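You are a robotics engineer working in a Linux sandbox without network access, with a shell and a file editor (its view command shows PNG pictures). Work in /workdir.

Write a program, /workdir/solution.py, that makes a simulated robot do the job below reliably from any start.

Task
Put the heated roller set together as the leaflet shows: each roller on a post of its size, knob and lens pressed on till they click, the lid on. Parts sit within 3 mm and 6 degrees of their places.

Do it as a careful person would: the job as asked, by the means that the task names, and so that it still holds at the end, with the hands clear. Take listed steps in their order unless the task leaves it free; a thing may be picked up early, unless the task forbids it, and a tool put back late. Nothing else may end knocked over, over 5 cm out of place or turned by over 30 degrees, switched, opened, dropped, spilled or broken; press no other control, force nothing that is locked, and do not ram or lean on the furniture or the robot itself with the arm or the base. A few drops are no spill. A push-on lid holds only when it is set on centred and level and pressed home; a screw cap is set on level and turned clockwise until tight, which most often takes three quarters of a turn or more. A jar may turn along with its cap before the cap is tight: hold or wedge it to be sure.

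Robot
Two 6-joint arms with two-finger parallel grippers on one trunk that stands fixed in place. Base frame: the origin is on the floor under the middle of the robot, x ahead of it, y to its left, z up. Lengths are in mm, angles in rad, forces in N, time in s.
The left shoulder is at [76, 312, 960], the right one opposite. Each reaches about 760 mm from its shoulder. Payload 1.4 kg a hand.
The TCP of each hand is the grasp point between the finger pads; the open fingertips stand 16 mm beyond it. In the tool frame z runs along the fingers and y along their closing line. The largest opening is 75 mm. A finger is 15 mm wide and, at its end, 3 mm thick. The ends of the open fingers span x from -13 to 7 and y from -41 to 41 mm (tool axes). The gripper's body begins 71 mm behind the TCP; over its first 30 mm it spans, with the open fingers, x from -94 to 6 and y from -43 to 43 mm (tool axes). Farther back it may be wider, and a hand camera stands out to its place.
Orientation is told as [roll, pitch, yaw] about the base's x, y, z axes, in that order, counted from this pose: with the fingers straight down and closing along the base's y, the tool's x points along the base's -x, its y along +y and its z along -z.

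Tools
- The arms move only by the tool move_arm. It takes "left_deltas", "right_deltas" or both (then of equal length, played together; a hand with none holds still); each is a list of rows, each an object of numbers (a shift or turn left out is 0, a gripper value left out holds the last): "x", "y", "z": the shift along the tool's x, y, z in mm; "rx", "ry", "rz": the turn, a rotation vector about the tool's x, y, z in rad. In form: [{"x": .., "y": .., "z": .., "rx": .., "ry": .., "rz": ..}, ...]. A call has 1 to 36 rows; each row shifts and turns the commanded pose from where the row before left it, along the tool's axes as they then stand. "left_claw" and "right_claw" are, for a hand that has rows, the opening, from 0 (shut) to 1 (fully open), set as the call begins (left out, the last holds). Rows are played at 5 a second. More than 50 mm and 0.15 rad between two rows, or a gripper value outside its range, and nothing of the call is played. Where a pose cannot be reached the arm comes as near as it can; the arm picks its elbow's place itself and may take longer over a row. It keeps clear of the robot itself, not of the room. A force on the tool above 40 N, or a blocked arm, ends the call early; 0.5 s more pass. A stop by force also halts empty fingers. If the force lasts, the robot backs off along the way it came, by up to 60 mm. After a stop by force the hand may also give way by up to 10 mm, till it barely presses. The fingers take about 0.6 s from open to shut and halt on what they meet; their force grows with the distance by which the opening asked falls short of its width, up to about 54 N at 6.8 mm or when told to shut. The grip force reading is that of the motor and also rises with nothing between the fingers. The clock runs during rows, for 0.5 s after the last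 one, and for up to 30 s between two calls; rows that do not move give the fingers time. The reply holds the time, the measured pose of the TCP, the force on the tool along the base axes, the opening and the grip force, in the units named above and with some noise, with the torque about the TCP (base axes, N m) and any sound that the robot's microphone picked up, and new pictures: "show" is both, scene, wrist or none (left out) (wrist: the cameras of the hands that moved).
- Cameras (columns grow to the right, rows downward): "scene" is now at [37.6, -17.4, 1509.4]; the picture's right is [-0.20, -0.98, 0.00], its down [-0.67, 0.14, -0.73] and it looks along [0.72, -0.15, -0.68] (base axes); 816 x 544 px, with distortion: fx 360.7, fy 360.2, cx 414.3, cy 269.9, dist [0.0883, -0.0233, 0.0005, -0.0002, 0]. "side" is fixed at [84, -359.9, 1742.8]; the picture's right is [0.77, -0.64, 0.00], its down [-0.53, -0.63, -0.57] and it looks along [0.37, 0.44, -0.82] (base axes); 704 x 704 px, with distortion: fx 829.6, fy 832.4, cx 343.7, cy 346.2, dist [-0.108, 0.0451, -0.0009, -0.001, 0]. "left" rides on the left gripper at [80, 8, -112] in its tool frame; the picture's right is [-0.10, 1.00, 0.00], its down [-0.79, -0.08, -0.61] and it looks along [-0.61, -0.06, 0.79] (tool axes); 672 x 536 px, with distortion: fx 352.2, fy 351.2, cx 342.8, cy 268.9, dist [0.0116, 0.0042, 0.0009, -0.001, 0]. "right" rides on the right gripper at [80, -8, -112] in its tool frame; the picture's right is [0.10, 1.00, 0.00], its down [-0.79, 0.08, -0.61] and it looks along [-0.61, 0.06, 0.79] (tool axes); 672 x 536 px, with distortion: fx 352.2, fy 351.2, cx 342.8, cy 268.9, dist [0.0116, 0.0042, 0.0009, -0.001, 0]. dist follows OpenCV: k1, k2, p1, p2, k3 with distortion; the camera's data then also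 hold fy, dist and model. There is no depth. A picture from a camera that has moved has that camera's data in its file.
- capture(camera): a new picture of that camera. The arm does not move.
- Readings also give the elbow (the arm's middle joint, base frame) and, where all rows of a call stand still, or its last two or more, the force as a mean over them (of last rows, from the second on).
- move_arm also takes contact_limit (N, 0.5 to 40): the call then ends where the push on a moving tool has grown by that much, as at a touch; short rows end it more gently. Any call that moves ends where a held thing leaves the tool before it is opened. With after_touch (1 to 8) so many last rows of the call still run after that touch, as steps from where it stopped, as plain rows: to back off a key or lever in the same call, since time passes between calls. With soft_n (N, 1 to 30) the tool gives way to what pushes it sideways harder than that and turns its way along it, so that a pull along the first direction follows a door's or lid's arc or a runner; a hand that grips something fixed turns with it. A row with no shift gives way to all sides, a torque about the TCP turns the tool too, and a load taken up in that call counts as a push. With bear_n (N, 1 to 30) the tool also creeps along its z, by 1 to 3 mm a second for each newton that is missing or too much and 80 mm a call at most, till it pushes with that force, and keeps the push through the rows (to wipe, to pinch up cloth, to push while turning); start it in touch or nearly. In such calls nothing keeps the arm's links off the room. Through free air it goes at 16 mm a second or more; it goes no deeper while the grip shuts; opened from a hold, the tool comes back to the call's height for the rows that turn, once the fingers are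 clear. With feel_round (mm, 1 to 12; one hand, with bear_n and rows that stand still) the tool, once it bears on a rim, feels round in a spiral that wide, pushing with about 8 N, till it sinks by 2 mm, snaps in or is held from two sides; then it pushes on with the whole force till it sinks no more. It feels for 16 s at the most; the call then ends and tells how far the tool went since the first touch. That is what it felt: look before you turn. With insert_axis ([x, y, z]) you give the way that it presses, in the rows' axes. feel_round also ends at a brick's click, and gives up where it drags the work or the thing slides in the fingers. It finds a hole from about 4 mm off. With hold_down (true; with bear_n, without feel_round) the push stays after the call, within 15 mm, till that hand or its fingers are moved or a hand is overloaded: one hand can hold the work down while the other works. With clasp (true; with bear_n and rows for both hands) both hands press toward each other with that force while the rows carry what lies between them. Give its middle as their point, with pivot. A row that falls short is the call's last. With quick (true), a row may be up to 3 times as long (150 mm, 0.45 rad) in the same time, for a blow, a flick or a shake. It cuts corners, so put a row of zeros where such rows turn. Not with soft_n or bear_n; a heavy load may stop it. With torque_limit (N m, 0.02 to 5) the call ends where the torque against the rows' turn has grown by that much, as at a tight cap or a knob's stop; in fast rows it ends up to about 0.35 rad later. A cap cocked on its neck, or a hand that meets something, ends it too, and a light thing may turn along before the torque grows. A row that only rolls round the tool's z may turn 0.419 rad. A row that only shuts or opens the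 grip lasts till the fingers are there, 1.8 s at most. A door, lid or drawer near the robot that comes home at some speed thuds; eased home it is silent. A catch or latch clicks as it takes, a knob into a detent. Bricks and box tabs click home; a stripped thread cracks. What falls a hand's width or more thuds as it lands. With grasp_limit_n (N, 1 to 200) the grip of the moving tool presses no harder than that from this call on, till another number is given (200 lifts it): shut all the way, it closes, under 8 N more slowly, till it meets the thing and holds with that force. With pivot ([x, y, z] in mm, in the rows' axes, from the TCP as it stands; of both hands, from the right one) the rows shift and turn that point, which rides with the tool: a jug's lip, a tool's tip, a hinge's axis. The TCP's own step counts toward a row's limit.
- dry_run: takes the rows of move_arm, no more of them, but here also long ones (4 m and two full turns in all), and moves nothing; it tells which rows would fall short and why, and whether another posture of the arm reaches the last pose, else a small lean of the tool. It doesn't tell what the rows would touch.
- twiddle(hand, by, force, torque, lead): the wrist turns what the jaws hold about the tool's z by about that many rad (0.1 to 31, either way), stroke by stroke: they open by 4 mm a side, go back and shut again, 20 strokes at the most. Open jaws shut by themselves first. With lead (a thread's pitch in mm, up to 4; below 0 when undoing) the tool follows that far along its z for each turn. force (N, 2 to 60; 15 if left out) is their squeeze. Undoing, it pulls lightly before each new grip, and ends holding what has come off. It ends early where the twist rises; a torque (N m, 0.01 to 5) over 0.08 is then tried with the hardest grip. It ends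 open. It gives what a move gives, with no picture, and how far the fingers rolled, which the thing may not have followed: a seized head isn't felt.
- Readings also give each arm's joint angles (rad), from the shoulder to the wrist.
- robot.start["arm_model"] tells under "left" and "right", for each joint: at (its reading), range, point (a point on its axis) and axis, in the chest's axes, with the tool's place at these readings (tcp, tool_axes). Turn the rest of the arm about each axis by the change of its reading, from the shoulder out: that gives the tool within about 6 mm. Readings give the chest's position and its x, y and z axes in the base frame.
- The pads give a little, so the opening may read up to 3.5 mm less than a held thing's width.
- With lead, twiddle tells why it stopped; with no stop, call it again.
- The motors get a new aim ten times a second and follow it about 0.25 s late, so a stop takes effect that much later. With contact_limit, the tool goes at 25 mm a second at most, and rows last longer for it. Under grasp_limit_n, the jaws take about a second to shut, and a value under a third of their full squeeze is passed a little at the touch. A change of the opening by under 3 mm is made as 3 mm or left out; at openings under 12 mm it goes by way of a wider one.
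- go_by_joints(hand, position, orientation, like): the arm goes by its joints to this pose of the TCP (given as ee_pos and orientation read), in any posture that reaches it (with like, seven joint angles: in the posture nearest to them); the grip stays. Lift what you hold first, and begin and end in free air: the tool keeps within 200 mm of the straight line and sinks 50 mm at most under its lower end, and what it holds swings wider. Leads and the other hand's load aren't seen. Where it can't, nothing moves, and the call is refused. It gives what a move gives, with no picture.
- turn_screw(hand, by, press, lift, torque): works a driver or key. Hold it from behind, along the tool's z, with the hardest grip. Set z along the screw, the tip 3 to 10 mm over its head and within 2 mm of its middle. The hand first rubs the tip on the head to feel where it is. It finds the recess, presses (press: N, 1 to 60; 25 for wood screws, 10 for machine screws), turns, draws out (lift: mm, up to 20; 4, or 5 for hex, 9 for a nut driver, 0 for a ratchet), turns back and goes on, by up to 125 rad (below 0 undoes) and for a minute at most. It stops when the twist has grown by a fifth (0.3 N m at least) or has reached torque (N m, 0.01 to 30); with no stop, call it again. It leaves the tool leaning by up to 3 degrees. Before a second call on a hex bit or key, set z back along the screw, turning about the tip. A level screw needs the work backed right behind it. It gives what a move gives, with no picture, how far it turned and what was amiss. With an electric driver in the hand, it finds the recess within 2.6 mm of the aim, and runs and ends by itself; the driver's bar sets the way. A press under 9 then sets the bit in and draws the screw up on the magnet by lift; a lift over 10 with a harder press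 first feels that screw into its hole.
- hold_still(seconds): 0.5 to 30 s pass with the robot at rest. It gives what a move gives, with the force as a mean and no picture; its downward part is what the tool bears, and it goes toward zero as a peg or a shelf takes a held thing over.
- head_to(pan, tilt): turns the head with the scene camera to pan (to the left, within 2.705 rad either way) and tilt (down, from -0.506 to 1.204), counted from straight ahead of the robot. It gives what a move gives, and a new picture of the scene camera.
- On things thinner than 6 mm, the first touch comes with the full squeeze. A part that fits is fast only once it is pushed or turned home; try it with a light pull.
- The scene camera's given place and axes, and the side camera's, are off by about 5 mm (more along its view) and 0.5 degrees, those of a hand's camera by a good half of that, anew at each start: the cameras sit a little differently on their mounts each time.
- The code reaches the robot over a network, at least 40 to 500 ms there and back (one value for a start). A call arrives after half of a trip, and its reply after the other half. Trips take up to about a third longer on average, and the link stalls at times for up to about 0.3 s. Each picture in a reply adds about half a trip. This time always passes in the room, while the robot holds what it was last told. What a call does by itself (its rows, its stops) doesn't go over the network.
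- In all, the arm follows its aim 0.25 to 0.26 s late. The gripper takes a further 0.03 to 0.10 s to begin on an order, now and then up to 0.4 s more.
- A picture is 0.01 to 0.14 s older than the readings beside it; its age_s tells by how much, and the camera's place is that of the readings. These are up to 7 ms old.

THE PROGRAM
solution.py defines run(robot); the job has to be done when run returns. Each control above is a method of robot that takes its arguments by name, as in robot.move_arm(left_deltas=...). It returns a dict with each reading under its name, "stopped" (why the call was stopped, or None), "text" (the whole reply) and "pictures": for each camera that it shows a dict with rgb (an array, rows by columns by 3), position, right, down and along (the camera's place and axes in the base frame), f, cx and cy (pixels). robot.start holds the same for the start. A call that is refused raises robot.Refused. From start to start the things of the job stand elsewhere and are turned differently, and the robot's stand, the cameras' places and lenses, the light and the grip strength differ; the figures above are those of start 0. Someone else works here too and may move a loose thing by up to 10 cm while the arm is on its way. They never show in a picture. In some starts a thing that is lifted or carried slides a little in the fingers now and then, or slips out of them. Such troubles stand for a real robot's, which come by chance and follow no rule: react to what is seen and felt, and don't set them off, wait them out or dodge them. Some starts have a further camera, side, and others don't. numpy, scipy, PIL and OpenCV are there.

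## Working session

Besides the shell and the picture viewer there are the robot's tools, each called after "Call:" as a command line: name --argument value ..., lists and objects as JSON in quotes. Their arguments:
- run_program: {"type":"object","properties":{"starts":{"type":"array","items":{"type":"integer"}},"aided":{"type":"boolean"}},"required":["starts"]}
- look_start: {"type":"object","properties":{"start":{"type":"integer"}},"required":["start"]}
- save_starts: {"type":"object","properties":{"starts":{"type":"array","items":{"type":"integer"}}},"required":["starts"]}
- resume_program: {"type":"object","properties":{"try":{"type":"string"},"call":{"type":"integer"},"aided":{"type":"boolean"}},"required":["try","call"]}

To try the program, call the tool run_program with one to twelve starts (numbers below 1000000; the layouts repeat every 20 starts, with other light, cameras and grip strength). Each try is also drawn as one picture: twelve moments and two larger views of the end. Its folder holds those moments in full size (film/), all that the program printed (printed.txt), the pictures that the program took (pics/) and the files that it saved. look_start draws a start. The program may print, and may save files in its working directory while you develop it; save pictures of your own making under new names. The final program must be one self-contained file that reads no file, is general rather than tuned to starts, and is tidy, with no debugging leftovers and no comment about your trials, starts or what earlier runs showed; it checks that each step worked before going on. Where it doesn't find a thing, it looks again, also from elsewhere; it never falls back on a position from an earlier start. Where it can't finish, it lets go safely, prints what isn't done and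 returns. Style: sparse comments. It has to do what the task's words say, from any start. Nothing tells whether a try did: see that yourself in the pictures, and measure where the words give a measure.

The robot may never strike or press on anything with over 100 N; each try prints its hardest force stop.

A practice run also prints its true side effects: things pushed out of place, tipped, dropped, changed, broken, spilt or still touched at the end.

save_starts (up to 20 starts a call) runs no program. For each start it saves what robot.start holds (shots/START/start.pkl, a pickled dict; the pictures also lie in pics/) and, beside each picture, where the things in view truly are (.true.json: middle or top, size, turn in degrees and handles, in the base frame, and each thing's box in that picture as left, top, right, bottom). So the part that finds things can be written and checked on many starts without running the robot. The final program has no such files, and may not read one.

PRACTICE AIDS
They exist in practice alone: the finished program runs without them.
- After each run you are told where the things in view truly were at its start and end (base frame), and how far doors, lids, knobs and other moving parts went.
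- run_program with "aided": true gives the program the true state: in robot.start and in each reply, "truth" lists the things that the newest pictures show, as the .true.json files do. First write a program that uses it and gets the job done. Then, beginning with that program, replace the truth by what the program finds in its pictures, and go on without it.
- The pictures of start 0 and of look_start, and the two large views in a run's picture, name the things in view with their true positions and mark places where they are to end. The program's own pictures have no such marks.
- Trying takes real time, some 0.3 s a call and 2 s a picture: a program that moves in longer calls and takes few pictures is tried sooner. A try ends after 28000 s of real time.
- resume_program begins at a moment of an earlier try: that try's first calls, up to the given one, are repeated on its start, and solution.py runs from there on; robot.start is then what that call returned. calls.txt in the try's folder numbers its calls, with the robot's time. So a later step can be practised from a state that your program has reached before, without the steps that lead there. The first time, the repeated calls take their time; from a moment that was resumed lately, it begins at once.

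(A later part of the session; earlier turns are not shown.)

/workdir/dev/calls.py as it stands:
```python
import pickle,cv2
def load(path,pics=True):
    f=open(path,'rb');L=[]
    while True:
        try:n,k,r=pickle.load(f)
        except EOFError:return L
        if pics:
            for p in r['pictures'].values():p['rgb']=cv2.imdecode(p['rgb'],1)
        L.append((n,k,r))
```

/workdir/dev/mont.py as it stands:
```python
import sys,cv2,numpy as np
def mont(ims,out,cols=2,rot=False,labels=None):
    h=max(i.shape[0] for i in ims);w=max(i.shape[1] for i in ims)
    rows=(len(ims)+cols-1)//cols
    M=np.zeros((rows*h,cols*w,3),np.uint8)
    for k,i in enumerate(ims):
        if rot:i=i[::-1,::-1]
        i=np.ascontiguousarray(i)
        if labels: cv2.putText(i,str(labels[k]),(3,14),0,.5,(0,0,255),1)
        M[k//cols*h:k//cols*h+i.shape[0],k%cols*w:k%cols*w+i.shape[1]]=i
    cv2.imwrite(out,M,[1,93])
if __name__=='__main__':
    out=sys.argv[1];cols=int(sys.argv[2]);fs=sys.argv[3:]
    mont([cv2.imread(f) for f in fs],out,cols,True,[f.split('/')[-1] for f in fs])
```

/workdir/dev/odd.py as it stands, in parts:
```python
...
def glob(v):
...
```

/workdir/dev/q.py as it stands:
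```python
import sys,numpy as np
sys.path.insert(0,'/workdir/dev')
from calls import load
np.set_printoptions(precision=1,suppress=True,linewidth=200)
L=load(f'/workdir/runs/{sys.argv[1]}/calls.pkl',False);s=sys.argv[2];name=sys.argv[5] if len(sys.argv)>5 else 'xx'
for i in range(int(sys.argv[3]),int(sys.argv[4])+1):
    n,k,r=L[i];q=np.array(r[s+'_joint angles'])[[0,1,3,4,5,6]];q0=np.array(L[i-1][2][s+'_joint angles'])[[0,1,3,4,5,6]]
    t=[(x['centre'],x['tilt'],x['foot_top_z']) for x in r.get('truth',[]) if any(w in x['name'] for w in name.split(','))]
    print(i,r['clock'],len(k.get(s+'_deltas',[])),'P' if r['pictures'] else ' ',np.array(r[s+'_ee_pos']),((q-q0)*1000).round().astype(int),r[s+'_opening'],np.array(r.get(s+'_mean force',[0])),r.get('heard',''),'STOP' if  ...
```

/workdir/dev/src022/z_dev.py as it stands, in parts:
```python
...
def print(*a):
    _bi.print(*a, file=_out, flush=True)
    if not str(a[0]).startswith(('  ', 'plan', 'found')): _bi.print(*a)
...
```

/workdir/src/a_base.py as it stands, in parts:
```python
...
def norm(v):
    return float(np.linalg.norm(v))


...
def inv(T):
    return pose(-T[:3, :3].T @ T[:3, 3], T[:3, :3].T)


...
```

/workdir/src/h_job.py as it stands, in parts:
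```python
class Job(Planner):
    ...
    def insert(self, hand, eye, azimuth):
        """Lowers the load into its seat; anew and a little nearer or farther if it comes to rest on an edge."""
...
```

```bash
cd /workdir; grep -h 'DROP\|landed' runs/026_*/log.txt | cut -c1-260; grep -h '^plan' runs/029_start39/log.txt
```

```text
DROP large roller 27 132 17
  landed [([503.0, 257.0, 779.0], 0, 180.0), ([492.0, 177.0, 779.0], 0, 179.0)]
DROP large roller 70 86 22
  landed [([488.0, 258.0, 779.0], 0, 180.0), ([685.0, 227.0, 815.0], 0, -171.0)]
DROP medium roller 42 76 21
  landed [([503.0, 119.0, 779.0], 0, 180.0), ([490.0, 55.0, 779.0], 0, -180.0)]
DROP medium roller 23 160 18
  landed [([498.0, 109.0, 779.0], 0, -180.0), ([684.0, 178.0, 815.0], 0, -151.0)]
DROP small roller 46 191 18
  landed [([501.0, -60.0, 779.0], 0, 179.0), ([503.0, -103.0, 779.0], 0, 180.0)]
DROP small roller 67 69 22
  landed [([684.0, 134.0, 815.0], 0, -136.0), ([478.0, -86.0, 779.0], 0, -179.0)]
DROP pin cup 46 263 22
  landed [([512.0, -197.0, 774.0], 0, -179.0)]
DROP lens 67 36 20
  landed [([549.0, -185.0, 755.0], 90, -145.0)]
DROP knob 53 99 16
  landed [([509.0, -152.0, 757.0], 180, 27.0)]
DROP lid 31 25 7
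  landed [([657.0, -114.0, 793.0], 0, -90.0)]
DROP large roller 31 243 14
  landed [([503.0, 257.0, 779.0], 0, 180.0), ([508.0, 180.0, 779.0], 0, 179.0)]
DROP large roller 44 232 14
  landed [([510.0, 251.0, 779.0], 0, -180.0), ([685.0, 228.0, 815.0], 0, -172.0)]
DROP medium roller 30 274 24
  landed [([516.0, 124.0, 779.0], 0, 179.0), ([503.0, 55.0, 779.0], 0, 180.0)]
DROP medium roller 32 259 11
  landed [([685.0, 178.0, 815.0], 0, -161.0), ([507.0, 59.0, 779.0], 0, -179.0)]
DROP small roller 67 172 16
  landed [([501.0, -53.0, 779.0], 0, -180.0), ([503.0, -103.0, 779.0], 0, 180.0)]
DROP small roller 45 270 24
  landed [([684.0, 133.0, 815.0], 0, -146.0), ([472.0, -96.0, 761.0], 90, -93.0)]
DROP pin cup 59 179 13
  landed [([490.0, -263.0, 762.0], 100, 171.0)]
DROP lens 70 29 32
  landed [([594.0, -165.0, 755.0], 92, -8.0)]
DROP knob 22 59 15
  landed [([548.0, -140.0, 757.0], 0, -179.0)]
DROP lid 31 93 4
  landed [([644.0, -110.0, 793.0], 0, -90.0)]
DROP large roller 20 158 33
  landed [([505.0, 257.0, 780.0], 3, -179.0), ([495.0, 173.0, 779.0], 0, 177.0)]
DROP large roller 21 311 27
  landed [([510.0, 266.0, 779.0], 0, -180.0), ([684.0, 228.0, 815.0], 0, -162.0)]
DROP medium roller 44 305 34
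  landed [([503.0, 119.0, 779.0], 0, 180.0), ([512.0, 63.0, 779.0], 0, -176.0)]
DROP medium roller 51 350 12
  landed [([506.0, 169.0, 764.0], 90, 173.0), ([685.0, 178.0, 815.0], 0, -178.0)]
DROP small roller 25 247 28
  landed [([477.0, -35.0, 761.0], 90, -103.0), ([503.0, -103.0, 779.0], 0, 180.0)]
DROP small roller 36 88 22
  landed [([685.0, 134.0, 815.0], 0, 4.0), ([488.0, -99.0, 779.0], 0, -178.0)]
DROP pin cup 43 301 30
  landed [([519.0, -186.0, 774.0], 0, -180.0)]
DROP lens 66 327 14
  landed [([573.0, -156.0, 755.0], 90, -161.0)]
DROP knob 60 101 10
  landed [([530.0, -133.0, 757.0], 0, -167.0)]
DROP lid 68 143 5
  landed [([648.0, -115.0, 793.0], 0, -88.0)]
DROP large roller 20 158 33
  landed [([503.0, 257.0, 780.0], 0, -179.0), ([490.0, 172.0, 779.0], 0, 175.0)]
DROP large roller 21 311 27
  landed [([512.0, 271.0, 779.0], 0, -179.0), ([685.0, 228.0, 815.0], 0, -165.0)]
DROP medium roller 44 305 34
  landed [([516.0, 121.0, 779.0], 0, -175.0), ([503.0, 55.0, 779.0], 0, 180.0)]
DROP medium roller 51 350 12
  landed [([684.0, 178.0, 815.0], 0, -154.0), ([509.0, 108.0, 764.0], 90, 173.0)]
DROP small roller 25 247 28
  landed [([503.0, -45.0, 779.0], 0, 180.0), ([476.0, -93.0, 761.0], 90, -104.0)]
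DROP small roller 36 88 22
  landed [([489.0, -42.0, 779.0], 0, -180.0), ([685.0, 134.0, 815.0], 0, 7.0)]
DROP pin cup 43 301 30
  landed [([515.0, -185.0, 774.0], 0, -180.0)]
DROP lens 66 327 14
  landed [([565.0, -160.0, 755.0], 92, 44.0)]
DROP knob 60 101 10
  landed [([521.0, -143.0, 761.0], 90, 107.0)]
DROP lid 68 143 5
  landed [([637.0, -122.0, 793.0], 0, -87.0)]
plan large roller left 3.2 [ 48.  -13.3  -5.7] False
plan large roller left 2.7 [32.  -4.1 -6. ] False
plan medium roller left 3.5 [ 48.  -21.5   0.1] False
plan medium roller left 3.0 [ 36.  -28.5  -1.1] False
plan small roller left 3.7 [ 52.  -37.7  -3.9] False
plan small roller left 3.1 [ 40.  -42.3  -5.4] False
plan pin cup left 5.0 [ 60.  -48.4  26.5] False
plan lens right 7.0 [24.  13.2 34.8] (array([515.2,  -6.1, 747.8]), -11)
plan lens left 4.5 [ 24.  -34.3  -5.4] False
plan press left 20.0 -5.361911404234024
plan knob left 4.6 [ 48.  -41.4 -20.1] False
plan press left 28.0 -19.987026819976624
plan lid right 8.3 [ 52.    1.5 -15.7] (array([545.2, -66.1, 748.3]), -16)
plan lid left 3.8 [ 48.  -15.3   1.3] False
```

```bash
cd /workdir; python3 - <<'E'
import json,glob
for s in (38,39,42):
  print(s)
  for f in sorted(glob.glob(f'/workdir/runs/028_start{s}/pics/*.json'))[4:]:
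    j=json.load(open(f));print(f.split('/')[-1][:5],[round(x) for x in j['position']],end=' | ')
  print()
E
python3 dev/q.py 029_start38 left 55 60 medium; python3 - <<'E'
import sys
sys.path.insert(0,'/workdir/dev')
from calls import load
L=load('/workdir/runs/029_start38/calls.pkl',False)
print(L[58][1]); print(L[58][2]['text'])
E
```

```text
38
004_l [256, 162, 1082] | 008_r [257, -161, 1076] | 012_l [368, 227, 880] | 015_l [371, 220, 860] | 019_l [372, 218, 828] | 023_l [326, 225, 961] | 027_l [327, 143, 963] | 030_l [332, 215, 858] | 032_l [335, 217, 840] | 036_l [335, 215, 797] | 039_l [384, 76, 816] | 047_l [382, 74, 841] | 052_l [445, 169, 974] | 054_l [446, 167, 950] | 058_l [446, 166, 908] | 062_l [538, 246, 910] | 066_l [546, 241, 890] | 076_l [545, 240, 869] | 078_l [375, 265, 904] | 081_l [373, 269, 878] | 084_l [374, 269, 847] | 087_l [494, 246, 955] | 090_l [495, 242, 936] | 099_l [497, 242, 926] | 102_l [380, 121, 875] | 104_l [384, 119, 853] | 107_l [383, 120, 820] | 110_l [547, 181, 926] | 113_l [546, 180, 910] | 116_l [545, 178, 911] | 125_l [544, 178, 894] | 128_l [379, 164, 902] | 130_l [381, 166, 878] | 134_l [382, 168, 848] | 136_l [493, 184, 955] | 139_l [493, 183, 938] | 141_l [493, 182, 937] | 150_l [494, 182, 928] | 153_l [392, 40, 865] | 155_l [393, 37, 846] | 158_l [392, 36, 811] | 160_l [547, 143, 918] | 164_l [546, 144, 900] | 173_l [545, 145, 886] | 175_l [403, -16, 892] | 177_l [403, -16, 872] | 181_l [403, -15, 843] | 183_l [491, 149, 949] | 186_l [488, 148, 927] | 189_l [489, 147, 929] | 198_l [490, 147, 917] | 201_l [405, -92, 838] | 203_l [408, -96, 819] | 206_l [408, -99, 782] | 208_l [533, 27, 845] | 214_l [528, 27, 829] | 217_l [526, 27, 827] | 225_l [526, 28, 826] | 229_l [527, 28, 830] | 236_l [527, 27, 855] | 240_r [445, -243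, 876] | 242_r [442, -236, 854] | 245_r [441, -235, 832] | 247_r [406, -33, 849] | 254_r [414, -32, 868] | 257_l [401, 111, 888] | 259_l [402, 107, 868] | 265_l [400, 107, 847] | 267_l [457, 249, 909] | 270_l [458, 248, 897] | 276_l [456, 248, 894] | 282_l [457, 248, 896] | 289_l [459, 248, 927] | 291_l [467, 248, 924] | 293_l [464, 248, 906] | 298_l [462, 248, 906] | 310_l [464, 247, 924] | 314_l [384, 252, 999] | 316_l [457, 248, 904] | 318_l [452, 250, 888] | 320_l [452, 251, 888] | 330_l [460, 251, 900] | 334_r [426, -199, 830] | 336_r [422, -195, 807] | 339_r [421, -193, 783] | 341_r [466, 8, 851] | 344_r [465, 6, 833] | 347_r [466, 5, 833] | 355_r [469, 4, 847] | 358_l [464, 141, 902] | 360_l [458, 143, 887] | 363_l [458, 142, 888] | 371_l [455, 144, 914] | 374_r [521, -120, 902] | 376_r [516, -117, 878] | 378_r [518, -115, 878] | 381_r [517, -114, 857] | 383_r [404, -39, 867] | 390_r [400, -39, 904] | 393_l [410, -43, 898] | 395_l [413, -46, 880] | 398_l [413, -47, 857] | 401_r [437, -95, 1039] | 405_r [437, -94, 1039] | 409_r [437, -94, 1040] | 414_r [438, -94, 1040] | 417_r [438, -94, 1040] | 421_r [438, -94, 1040] | 428_r [438, -93, 1039] | 430_r [438, -93, 1039] | 435_r [438, -93, 1039] | 
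39
004_l [256, 163, 1083] | 008_r [257, -162, 1076] | 012_l [375, 225, 874] | 015_l [374, 226, 852] | 019_l [373, 227, 818] | 022_l [547, 251, 923] | 024_l [548, 254, 914] | 035_l [553, 255, 900] | 038_l [378, 276, 909] | 040_l [379, 278, 887] | 044_l [379, 278, 855] | 047_l [499, 257, 961] | 050_l [501, 251, 946] | 061_l [500, 250, 934] | 064_l [377, 177, 869] | 066_l [380, 176, 850] | 070_l [381, 176, 819] | 073_l [550, 190, 926] | 076_l [549, 190, 910] | 086_l [550, 190, 897] | 089_l [395, 124, 899] | 091_l [395, 124, 878] | 095_l [395, 123, 848] | 097_l [496, 191, 957] | 102_l [495, 192, 935] | 111_l [498, 192, 929] | 114_l [402, 45, 863] | 116_l [401, 44, 843] | 119_l [402, 42, 812] | 122_l [551, 154, 920] | 125_l [551, 155, 902] | 134_l [551, 154, 887] | 137_l [412, -10, 893] | 139_l [412, -9, 872] | 142_l [412, -10, 840] | 147_r [354, -152, 969] | 151_l [374, 58, 961] | 155_r [407, -219, 969] | 159_r [487, -81, 962] | 161_r [490, -83, 940] | 165_r [489, -83, 907] | 169_r [243, -254, 963] | 173_l [291, -5, 1014] | 176_r [282, -337, 972] | 180_l [384, -38, 854] | 182_l [378, -47, 831] | 185_l [377, -48, 799] | 188_l [500, 301, 813] | 194_l [521, 290, 833] | 196_l [483, 157, 947] | 199_l [474, 148, 932] | 202_l [476, 146, 903] | 205_l [484, 172, 911] | 209_l [486, 158, 887] | 217_l [487, 156, 867] | 220_l [414, -87, 858] | 222_l [418, -92, 839] | 225_l [417, -91, 802] | 227_l [529, 72, 864] | 230_l [514, 72, 847] | 236_l [518, 71, 850] | 238_l [519, 72, 850] | 246_l [515, 67, 876] | 250_r [443, -223, 879] | 252_r [444, -228, 856] | 255_r [444, -231, 833] | 257_r [413, -55, 849] | 263_r [414, -56, 867] | 267_l [420, 100, 889] | 269_l [417, 92, 868] | 272_l [416, 92, 847] | 275_l [459, 258, 910] | 278_l [459, 259, 896] | 286_l [459, 260, 894] | 291_l [459, 259, 895] |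 300_l [461, 257, 928] | 302_l [470, 256, 922] | 305_l [464, 256, 909] | 307_l [466, 256, 906] | 314_l [464, 256, 933] | 317_l [451, -37, 823] | 319_l [452, -40, 806] | 323_l [454, -40, 786] | 325_l [447, 155, 857] | 328_l [444, 158, 836] | 330_l [444, 158, 834] | 332_l [444, 158, 834] | 339_l [445, 158, 862] | 342_l [467, 149, 902] | 344_l [462, 152, 889] | 351_l [460, 151, 917] | 355_r [515, -107, 892] | 357_r [521, -112, 868] | 361_r [522, -114, 841] | 363_r [393, -28, 854] | 369_r [403, -30, 876] | 372_l [411, -11, 897] | 375_l [402, -19, 879] | 378_l [402, -20, 855] | 381_r [414, -107, 1056] | 384_r [414, -107, 1057] | 387_r [414, -107, 1057] | 391_r [414, -106, 1057] | 394_r [414, -106, 1057] | 399_r [414, -106, 1057] | 403_r [415, -106, 1057] | 
42
004_l [256, 161, 1082] | 008_r [258, -161, 1074] | 012_l [370, 227, 881] | 015_l [372, 220, 862] | 019_l [371, 219, 828] | 022_l [547, 243, 936] | 025_l [549, 242, 916] | 036_l [546, 242, 903] | 039_l [376, 266, 912] | 041_l [376, 268, 888] | 045_l [376, 270, 857] | 048_l [498, 248, 959] | 051_l [499, 240, 950] | 062_l [498, 242, 934] | 065_l [378, 119, 870] | 067_l [383, 119, 853] | 071_l [383, 120, 821] | 074_l [550, 182, 928] | 077_l [546, 178, 911] | 080_l [547, 177, 910] | 089_l [546, 177, 893] | 092_l [382, 163, 900] | 094_l [383, 165, 880] | 098_l [383, 168, 849] | 100_l [494, 183, 965] | 104_l [495, 182, 937] | 113_l [493, 183, 920] | 116_l [398, 39, 868] | 118_l [393, 37, 846] | 121_l [392, 34, 814] | 124_l [550, 143, 926] | 130_l [548, 146, 901] | 139_l [547, 144, 888] | 142_l [402, -17, 896] | 144_l [403, -17, 875] | 148_l [404, -15, 841] | 151_l [489, 147, 948] | 154_l [492, 147, 928] | 158_l [490, 148, 927] | 167_l [490, 148, 914] | 170_l [408, -92, 833] | 172_l [408, -96, 818] | 176_l [405, -97, 782] | 179_l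 [531, 26, 846] | 185_l [525, 24, 825] | 192_l [527, 22, 833] | 194_l [523, 25, 826] | 200_l [523, 24, 828] | 208_l [524, 24, 857] | 212_r [448, -236, 887] | 214_r [445, -233, 860] | 217_r [445, -233, 840] | 219_r [417, -69, 860] | 226_r [419, -68, 878] | 230_l [415, 75, 889] | 232_l [416, 70, 868] | 240_l [411, 68, 848] | 242_l [452, 246, 912] | 246_l [454, 248, 892] | 254_l [457, 248, 892] | 259_l [455, 248, 893] | 266_l [455, 248, 891] | 272_l [455, 249, 890] | 280_l [459, 249, 894] | 287_l [457, 248, 894] | 291_l [459, 248, 896] | 294_l [460, 248, 897] | 302_l [454, 249, 894] | 306_l [455, 248, 894] | 314_l [461, 246, 892] | 320_l [461, 246, 896] | 323_l [461, 246, 893] | 332_l [455, 246, 894] | 336_l [455, 246, 897] | 343_l [383, 257, 864] | 350_l [384, 258, 894] | 352_l [385, 248, 1003] | 354_l [369, 259, 871] | 356_l [370, 262, 855] | 359_l [368, 263, 834] | 362_l [444, 252, 897] | 365_l [446, 251, 882] | 369_l [445, 250, 883] | 376_l [448, 249, 913] | 378_l [460, 249, 906] | 380_l [453, 249, 888] | 384_l [453, 250, 889] | 391_l [455, 248, 918] | 394_r [419, -196, 825] | 397_r [423, -194, 809] | 401_r [422, -194, 782] | 403_r [464, 6, 847] | 406_r [466, 4, 833] | 409_r [468, 4, 834] | 417_r [469, 4, 852] | 421_l [467, 148, 902] | 426_l [457, 143, 890] | 431_l [458, 142, 894] | 438_l [459, 142, 921] | 442_r [520, -118, 898] | 444_r [520, -118, 883] | 446_r [517, -117, 876] | 449_r [518, -114, 855] | 451_r [370, -67, 868] | 457_r [373, -68, 893] | 461_l [385, -59, 895] | 463_l [377, -63, 879] | 465_l [377, -67, 884] | 468_l [375, -67, 859] | 471_r [432, -99, 1044] | 477_r [432, -99, 1045] | 482_r [432, -99, 1045] | 488_r [432, -98, 1045] | 493_r [432, -98, 1045] | 497_r [432, -98, 1045] | 
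55 128.8 7   [501.6  51.6 806.5] [   0   84   25 -107   -4    7] 52.8 [ 0.2 -0.3  1.5]   [([503.0, 119.0, 779.0], 0, [748.0, 811.0]), ([503.0, 55.0, 779.0], 0, [748.0, 811.0])]
56 131.1 6   [501.8  51.7 806.5] [-1  0  0 -1 -3  1] 29.1 [-0.6 -0.1  2.5]   [([503.0, 119.0, 779.0], 0, [748.0, 811.0]), ([503.0, 55.0, 780.0], 1, [748.0, 811.0])]
57 132.1 1 P [501.9  51.7 806.5] [0 0 0 0 0 0] 29.1 [-0.7  0.1  2.6]   [([503.0, 119.0, 779.0], 0, [748.0, 811.0]), ([503.0, 55.0, 780.0], 1, [748.0, 811.0])]
58 135.2 19   [512.8  57.8 916.1] [ -21 -211 -168  364    0    2] 0.0 [0]  STOP [([503.0, 119.0, 779.0], 0, [748.0, 811.0]), ([469.0, 74.0, 764.0], 90, [742.0, 785.0])]
59 138.2 10   [437.5  91.8 880.6] [  12  131 -271  702    3   16] 74.6 [-2.9  2.2 -0.3]   [([503.0, 119.0, 779.0], 0, [748.0, 811.0]), ([469.0, 74.0, 764.0], 90, [742.0, 785.0])]
60 139.3 1 P [437.4  91.7 880.6] [0 0 0 0 0 0] 74.6 [-3.1  2.2 -0.3]   [([503.0, 119.0, 779.0], 0, [748.0, 811.0]), ([469.0, 74.0, 764.0], 90, [742.0, 785.0])]
{'left_deltas': [{'x': np.float64(-22.760893488844772), 'y': np.float64(-1.5675962490237225), 'z': np.float64(-13.072308098297242), 'rx': np.float64(0.0018527861839933233), 'ry': np.float64(-0.02670610024906232), 'rz': np.float64(-2.1690814219066343e-05)}, {'x': np.float64(-23.10177288607838), 'y': np.float64(-1.5917452078194572), 'z': np.float64(-12.456938072444842), 'rx': np.float64(0.0018527861839934094), 'ry': np.float64(-0.026706100249062177), 'rz': np.float64(-2.1690814219061745e-05)}, {'x': np.float64(-15.482084920583702), 'y': np.float64(-1.0622714780961076), 'z': np.float64(-13.905877404452326), 'rx': np.float64(-4.354217158870731e-09), 'ry': np.float64(6.149830480023418e-08), 'rz': np.float64(-1.256356233364649e-09)}, {'x': np.float64(-15.467034411561485), 'y': np.float64(-1.0612247137039788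), 'z': np.float64(-13.909402366203722), 'rx': np.float64(-2.444935351469209e-10), 'ry': np.float64(4.174588426007257e-09), 'rz': np.float64(-1.3907742247947641e-09)}, {'x': np.float64(-15.4512875153697), 'y': np.float64(-1.0601314158712398), 'z': np.float64(-13.91079506066049), 'rx': np.float64(5.067083794456069e-09), 'ry': np.float64(-6.987848480462813e-08), 'rz': np.float64(-1.552111083013468e-09)}, {'x': np.float64(-15.435123504401645), 'y': np.float64(-1.059010831418476), 'z': np.float64(-13.910204021917224), 'rx': np.float64(1.1663308716814776e-08), 'ry': np.float64(-1.6218533213863145e-07), 'rz': np.float64(-1.7609874418937354e-09)}, {'x': np.float64(14.36505910682456), 'y': np.float64(22.51470203351252), 'z': np.float64(21.617890522448363), 'rx': np.float64(-0.05490851907563713), 'ry': np.float64(0.049671121114855964), 'rz': np.float64(-0.030933116476280807)}, {'x': np.float64(-7.842920412513308), 'y': np.float64(16.92106906033021), 'z': np.float64(7.383371205469473), 'rx': np.float64(-0.034068445026588914), 'ry': np.float64(-0.002281055155739937), 'rz': np.float64(-0.02950540364177313)}, {'x': np.float64(-8.308609552478288), 'y': np.float64(16.417850586694044), 'z': np.float64(7.969701676037204), 'rx': np.float64(-0.03408643509827382), 'ry': np.float64(-0.002284599639465733), 'rz': np.float64(-0.02948398691324817)}, {'x': np.float64(-8.756889455446071), 'y': np.float64(15.881506227246348), 'z': np.float64(8.538668358119935), 'rx': np.float64(-0.03410415109219398), 'ry': np.float64(-0.002288089863327967), 'rz': np.float64(-0.029462547375064048)}, {'x': np.float64(-9.186624559391248), 'y': np.float64(15.313231640790377), 'z': np.float64(9.08897856731923), 'rx': np.float64(-0.03412145808532223), 'ry': np.float64(-0.0022915890524460567), 'rz': np.float64(-0.02944120458781658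)}, {'x': np.float64(-9.596623883291386), 'y': np.float64(14.714322995598764), 'z': np.float64(9.619312719717726), 'rx': np.float64(-0.0341382401381203), 'ry': np.float64(-0.0022951923636901485), 'rz': np.float64(-0.029420054167122536)}, {'x': np.float64(-9.985571055280616), 'y': np.float64(14.086199144886393), 'z': np.float64(10.12828006235577), 'rx': np.float64(-0.03415438965690645), 'ry': np.float64(-0.0022990548222984013), 'rz': np.float64(-0.029399170813892723)}, {'x': np.float64(-10.351873886719659), 'y': np.float64(13.430450955095893), 'z': np.float64(10.614322948199828), 'rx': np.float64(-0.03416978395164218), 'ry': np.float64(-0.002303466626048464), 'rz': np.float64(-0.029378612706122617)}, {'x': np.float64(-10.693294955124657), 'y': np.float64(12.748963961215509), 'z': np.float64(11.075481455496288), 'rx': np.float64(-0.03418422066730481), 'ry': np.float64(-0.0023090779393272194), 'rz': np.float64(-0.0293584305715168)}, {'x': np.float64(-11.00584478194719), 'y': np.float64(12.044286690817245), 'z': np.float64(11.508689287445037), 'rx': np.float64(-0.0341971899824271), 'ry': np.float64(-0.002317699736126453), 'rz': np.float64(-0.02933869818883517)}, {'x': np.float64(-11.29967030760372), 'y': np.float64(11.315929311760186), 'z': np.float64(11.919765889451227), 'rx': np.float64(-0.03422067822016732), 'ry': np.float64(-0.002281616048198854), 'rz': np.float64(-0.029317963889404445)}, {'x': 0.0}, {'x': 0.0}]}
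clock: 135.2
left_ee_pos: [512.8, 57.8, 916.1]
left_orientation: [-0.065, -0.864, -0.395]
left_force: [-1.9, 0.5, -0.2]
left_ft_torque: [-0.04, -0.07, -0.02]
left_opening: 0.0
left_grasp_force: 37.2
left_joint angles: [0.489, 0.414, 0.0, 1.789, 0.073, 1.578, 0.061]
left_elbow: [171.0, 241.0, 1202.0]
right_ee_pos: [290.7, -358.9, 1010.8]
right_orientation: [-0.003, -0.183, 0.002]
right_force: [-0.3, 0.0, -0.6]
right_ft_torque: [-0.02, -0.01, -0.01]
right_opening: 74.9
right_grasp_force: 0.3
right_joint angles: [-0.234, -0.122, 0.0, 1.803, 1.285, 1.532, -0.232]
right_elbow: [47.9, -297.2, 1222.0]
left joints allow a turn about the tool's z of: [2.094, -1.92]
chest position: [-0.1, -0.2, 959.7]
chest axes: [[1.0, 0.0, 0.0], [0.0, 1.0, 0.0], [0.0, 0.0, 1.0]]
head pan, tilt: [0.279, 1.1]
stopped in row 7 (left hand): the held thing left the tool; the commanded pose is now the measured one
```

```bash
cd /workdir; for r in $(ls runs | cut -c1-3 | sort -u); do f=$(ls -d runs/${r}_* | head -1); echo -n "$r: $(ls -d runs/${r}_* | sed 's/.*start//' | sort -n | tr '\n' ' ') | $(grep -o '2 \* SIZES\[size\]\[1\], ([0-9, .]*)' $f/solution.py) | slips: "; grep -l 'slipped' runs/${r}_*/printed.txt 2>/dev/null | sed 's/.*start//;s/.printed.txt//' | tr '\n' ' '; echo; done; grep -h -B3 -A3 slipped runs/014_start25/log.txt | cut -c1-200
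```

```text
002: 1  |  | slips: 
003: 1  |  | slips: 
004: 1  |  | slips: 
005: 1 3  |  | slips: 
006: 3  |  | slips: 
007: 3  |  | slips: 
008: 1 3  |  | slips: 
009: 3  |  | slips: 
010: 0  |  | slips: 
011: 0 3  | 2 * SIZES[size][1], (54, 2) | slips: 
012: 1 2 4 5 6 7  | 2 * SIZES[size][1], (54, 2) | slips: 
013: 8 9 10 11 12 13 14 15 16 17 18 19  | 2 * SIZES[size][1], (54, 2) | slips: 
014: 20 21 22 23 24 25 26 27 28 29 30 31  | 2 * SIZES[size][1], (54, 2) | slips: 25 
015: 23  | 2 * SIZES[size][1], (54, 2) | slips: 
016: 24  | 2 * SIZES[size][1], (54, 2) | slips: 
017: 29  | 2 * SIZES[size][1], (54, 2) | slips: 
018: 24  | 2 * SIZES[size][1], (54, 2) | slips: 
019: 23  | 2 * SIZES[size][1], (54, 2) | slips: 
020: 27  | 2 * SIZES[size][1], (54, 2) | slips: 
021: 25  | 2 * SIZES[size][1], (54, 2) | slips: 
022: 0 3 8 13  | 2 * SIZES[size][1], (54, 2) | slips: 0 13 3 8 
023: 25  | 2 * SIZES[size][1], (54, 2) | slips: 
024: 2 9  | 2 * SIZES[size][1], (54, 2) | slips: 
025: 2 5 9 14  | 2 * SIZES[size][1], (54, 2) | slips: 
026: 1 4 6 11  | 2 * SIZES[size][1], (54, 2) | slips: 1 11 4 6 
027: 8  | 2 * SIZES[size][1], (54, 2) | slips: 8 
028: 32 33 34 35 36 37 38 39 40 41 42 43  | 2 * SIZES[size][1], (54, 2) | slips: 38 39 41 
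029: 36 38 39 41 42 43  | 2 * SIZES[size][1], (54, 2) | slips: 38 
    opening 22.8
    look #116 l [ 0.4  2.6  0.3 -0.6 -1.   0.5] [0.6 0.1 2.3] sma:100/0.9 pin:71/0.7 len:3/0.0 kno:14/0.9 lid:132/0.9
   #117 STOPPED stopped in row 8 (left hand): the held thing left the tool; the commanded pose is now the measured one
Trying again: the small roller has slipped out.
    look #120 r [-4.7  1.1 -1.6  1.2 -1.8 -1.2] [ 0.4 -0.1  0.9] med:2/1.0 sma:12/0.9 pin:68/0.8 len:12/1.0 kno:35/1.0 lid:156/0.9
    look #123 l [-0.7  5.3 -1.  -1.3 -1.  -0.4] [-0.2  1.6  1.4] pin:25/0.9 len:19/1.0 kno:31/1.0 lid:96/0.9
    look #126 r [-5.1 -1.7 -2.2  1.8 -0.9 -1.3] [-0.  -0.1  0.6] hea:16/0.6 med:2/1.0 pin:71/0.9 len:24/0.7 kno:36/1.0 lid:162/0.9
```

```bash
cd /workdir; cat > dev/slid.py <<'E'
"""how far loads truly moved in the fingers while carried (from truth + readings)"""
import sys,glob,pickle,numpy as np,os
sys.path.insert(0,'/workdir/dev')
np.set_printoptions(precision=1,suppress=True,linewidth=200)
from scipy.spatial.transform import Rotation as Ro
def states(d):
    S=[];f=open(d+'/states.pkl','rb')
    while True:
        try:S.append(pickle.load(f))
        except EOFError:return S
for d in sorted(sum([glob.glob(f'/workdir/runs/{r}_*') for r in sys.argv[1:]],[])):
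    if not os.path.exists(d+'/states.pkl'):continue
    S=states(d);out=[]
    for i in range(1,len(S)):
        a,s=S[i-1],S[i]
        if len(s)<5:break
        for j,l in enumerate(s[4]):
            if l and not a[4][j]:
                k=i
                while k+1<len(S) and S[k+1][4][j]==l and k<i+1:k+=1
                par=S[k][2][l][3];tool0=a[2][par][2];T0=np.linalg.inv(tool0)@a[2][l][2];T1=S[k][2][l][4]
                D=np.linalg.inv(T0)@T1
                out.append(f'{s[2][l][0][:3]}:{D[2,3]:.0f}/{np.degrees(np.linalg.norm(Ro.from_matrix(D[:3,:3]).as_rotvec()[:2])):.0f}')
    print(d.split('/')[-1],*out)
E
python3 dev/slid.py 012 013 014 024 029
```

```text
012_start1 lar:-0/1 lar:0/0 med:-0/1 med:0/0 sma:-0/0 sma:0/0 pin:0/1 len:-0/0 len:-0/0
012_start2 lar:0/0 lar:0/0 med:0/0 med:0/0 sma:-0/0 sma:0/0 pin:-0/1 len:0/0 len:-0/0 kno:-0/0 lid:-0/0 lid:3/2
012_start4 lar:0/0 lar:0/0 med:-0/0 med:0/0 sma:0/0 sma:0/0 pin:-0/0 len:0/0 len:-0/0 len:10/8 kno:-0/1 lid:-0/0 lid:3/0
012_start5 lar:-0/0 lar:0/0 med:-0/1 med:0/0 sma:-0/0 sma:0/0 pin:0/0 len:-0/0 len:-0/0 len:-0/1 len:-0/1
012_start6 lar:0/0 lar:0/0 med:-0/1 med:0/0 sma:0/0 sma:0/0 pin:-0/0 len:-0/0 len:0/0 len:0/1
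012_start7 lar:0/0 lar:0/0 med:-0/0 med:0/0 sma:-0/0 sma:0/0 pin:-0/1 len:-2/3 len:0/0 len:-0/0
013_start10 lar:-0/1 lar:0/0
013_start11 lar:-0/1 lar:-0/0 med:-0/1 med:0/0 sma:-0/1 sma:0/0 pin:0/0 len:0/0 len:-0/0 kno:0/0 lid:-0/0 lid:-0/0
013_start12 lar:0/0 lar:0/0 med:0/0 med:0/0 sma:-0/1 sma:0/0 pin:-0/0 len:-0/0 len:-0/0 kno:0/0 lid:0/0 lid:-0/0
013_start13 lar:-0/0 lar:0/0 med:-0/1 med:0/0 sma:-0/1 sma:0/0 pin:-0/0
013_start14 lar:-0/0 lar:0/0 med:-0/1 med:0/0 sma:-0/0 sma:0/0 pin:0/0 len:-0/0 len:-0/0 kno:-3/9
013_start15 lar:-0/0 lar:0/0 med:-0/1 med:0/0 sma:-0/1 sma:0/0 pin:-0/0
013_start16 lar:-0/0 lar:0/0 med:-0/0 med:0/0 sma:0/0 sma:0/0 pin:0/0 len:-0/0 len:-0/0 kno:-0/0
013_start17 lar:-0/1 lar:0/0 med:-0/1 med:-0/1 med:0/0 sma:-0/0 sma:-0/0 pin:0/0
013_start18 lar:0/0 lar:0/0 med:-0/0 med:0/0 sma:-0/0 sma:0/0 pin:0/0 len:0/0 kno:-4/6
013_start19 lar:0/0 lar:-0/0 med:0/0 med:0/0 sma:-0/0 sma:0/0 pin:0/0 len:0/0 len:-0/0 kno:-0/0 lid:-0/0 lid:-0/0
013_start8 lar:-0/0 lar:0/0 med:-0/0 med:0/0 sma:-0/0 sma:0/0 pin:-0/0 len:-0/0 len:-0/0 kno:-3/20
013_start9 lar:-0/1 lar:0/0 med:-0/1 med:0/0 sma:-0/1 sma:-0/0 pin:0/0 len:-0/0 len:-0/0 kno:-5/8
014_start20 lar:0/0 lar:0/0 med:0/0 med:0/0 sma:0/0 sma:0/0 pin:0/0 len:0/0 len:-1/0 kno:-0/1 lid:-0/0 lid:0/0
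014_start21 lar:0/0 lar:0/0 med:0/0 med:0/0 sma:0/0 sma:0/0 pin:-0/0 len:0/0 len:-1/0 kno:-0/2 lid:-0/0 lid:0/0 lid:0/0
014_start22 lar:0/0 lar:0/0 med:-0/1 med:0/0 sma:-0/1 sma:0/0 pin:-0/0 len:0/0 len:-1/1 kno:0/0 lid:-0/0 lid:0/0
014_start23 lar:-0/1 lar:0/0 med:-0/1 med:0/0 sma:-0/0 sma:0/0 pin:-0/1 len:0/0 len:-1/0 kno:-1/3 kno:-0/1 lid:-0/0 lid:1/0 lid:-1/0
014_start24 lar:-0/1 lar:0/0 med:-0/1 med:0/0 sma:-0/1 sma:0/0 pin:-0/0 len:0/0 len:-1/1 kno:-2/0 lid:-0/0 lid:0/0
014_start25 lar:-0/1 lar:0/0 med:-0/1 med:0/0 sma:-0/1
014_start26 lar:-0/0 lar:0/0 med:-0/1 med:0/0 sma:-0/0 sma:0/0 pin:0/0 len:-0/0 len:0/0 kno:0/0 lid:0/0 lid:0/0
014_start27 lar:0/0 lar:0/0 med:-0/0 med:0/0 sma:0/0 sma:0/0 pin:0/0 len:0/0 len:-0/0 kno:-1/2 lid:-0/0 lid:-0/0
014_start28 lar:-0/0 lar:0/0 med:0/0 med:0/0 sma:0/0 sma:0/0 pin:-0/0 len:0/0 len:-0/0 kno:-1/2 lid:-0/0 lid:0/0
014_start29 lar:0/0 lar:0/0 med:-0/1 med:0/0 sma:-0/1 sma:0/0 pin:-0/0 len:0/0 len:-1/0 kno:-0/0 lid:-0/0 lid:-0/0
014_start30 lar:0/0 lar:0/0 med:-0/1 med:0/0 sma:-0/1 sma:0/0 pin:-0/0 len:0/0 len:-1/0 kno:-0/1 lid:-0/0 lid:0/0
014_start31 lar:-0/1 lar:0/0 med:-0/1 med:0/0 sma:-0/0 sma:0/0 pin:0/0 len:-0/0 kno:-1/3 lid:-0/0 lid:0/0
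024_start2 lar:2/8 lar:4/8 med:1/8 med:2/8 sma:7/8 sma:1/9 pin:0/7 len:1/8 len:-0/8 kno:-1/6 lid:0/4 lid:5/4
024_start9 lar:2/9 lar:1/8 med:10/8
029_start36 lar:-0/0 lar:-0/0 med:-0/1 med:-0/0 sma:0/0 sma:-0/0 pin:-0/0 len:0/0 len:-1/1 kno:-0/0 lid:0/0 lid:0/0
029_start38 lar:-0/1 lar:0/0 med:0/0 med:-0/1 med:0/0 sma:-0/1 sma:-0/1 pin:-0/0 len:0/0 len:-1/0 kno:-1/1 lid:0/0 lid:0/0
029_start39 lar:-2/2 lar:1/0 med:-0/1 med:-1/1 sma:-0/1 sma:-0/1 pin:-0/0 len:-0/0 len:-0/0 kno:-0/0 lid:-0/0 lid:-2/0
029_start41 lar:-0/0 lar:0/0 med:-0/0 med:-0/0 sma:-1/2 sma:-0/0 pin:-4/6 len:0/0 len:-0/0 kno:-0/2 lid:-0/0 lid:0/0
029_start42 lar:-0/1 lar:0/0 med:-0/1 med:-0/1 sma:0/0 sma:-0/0 pin:-0/0 len:-0/0 len:-0/0 kno:-0/0 lid:-0/0 lid:0/0
029_start43 lar:-0/0 lar:-0/0 med:-0/0 med:-0/0 sma:-0/0 sma:0/0 pin:0/0 len:0/0 len:-0/0 kno:-0/2 lid:-0/0 lid:0/0
```

```bash
cd /workdir; A=runs/028_start38/pics; P=runs/028_start39/pics; python3 dev/mont.py v/a.jpg 3 $A/019_left.png $A/023_left.png $P/142_left.png $P/147_right.png $P/151_left.png $P/165_right.png $P/169_right.png $P/173_left.png $P/185_left.png; sed -n '14,19p' runs/028_start38/calls.txt; grep -n '' runs/028_start39/calls.txt | sed -n '112,140p' | tr '\n' ';'
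```

```text
14 43.3 s move_arm
15 47.1 s move_arm
16 51.5 s move_arm
17 52.5 s move_arm
18 59.5 s move_arm
19 60.5 s move_arm
112:112 246.4 s move_arm;113:113 248.5 s move_arm;114:114 249.3 s move_arm;115:115 252.9 s move_arm;116:116 258.8 s move_arm;117:117 263.2 s move_arm;118:118 264.1 s move_arm;119:119 270.9 s move_arm;120:120 276.1 s move_arm;121:121 276.9 s move_arm;122:122 284.9 s move_arm;123:123 289.2 s move_arm;124:124 290.0 s move_arm;125:125 306.3 s move_arm;126:126 314.5 s move_arm;127:127 315.4 s move_arm;128:128 317.4 s move_arm;129:129 318.3 s move_arm;130:130 320.9 s move_arm;131:131 323.1 s move_arm;132:132 323.9 s move_arm;133:133 329.2 s move_arm;134:134 336.2 s move_arm;135:135 339.2 s move_arm;136:136 340.1 s move_arm;137:137 344.7 s move_arm;138:138 350.1 s move_arm;139:139 350.9 s move_arm;140:140 358.2 s move_arm;
```

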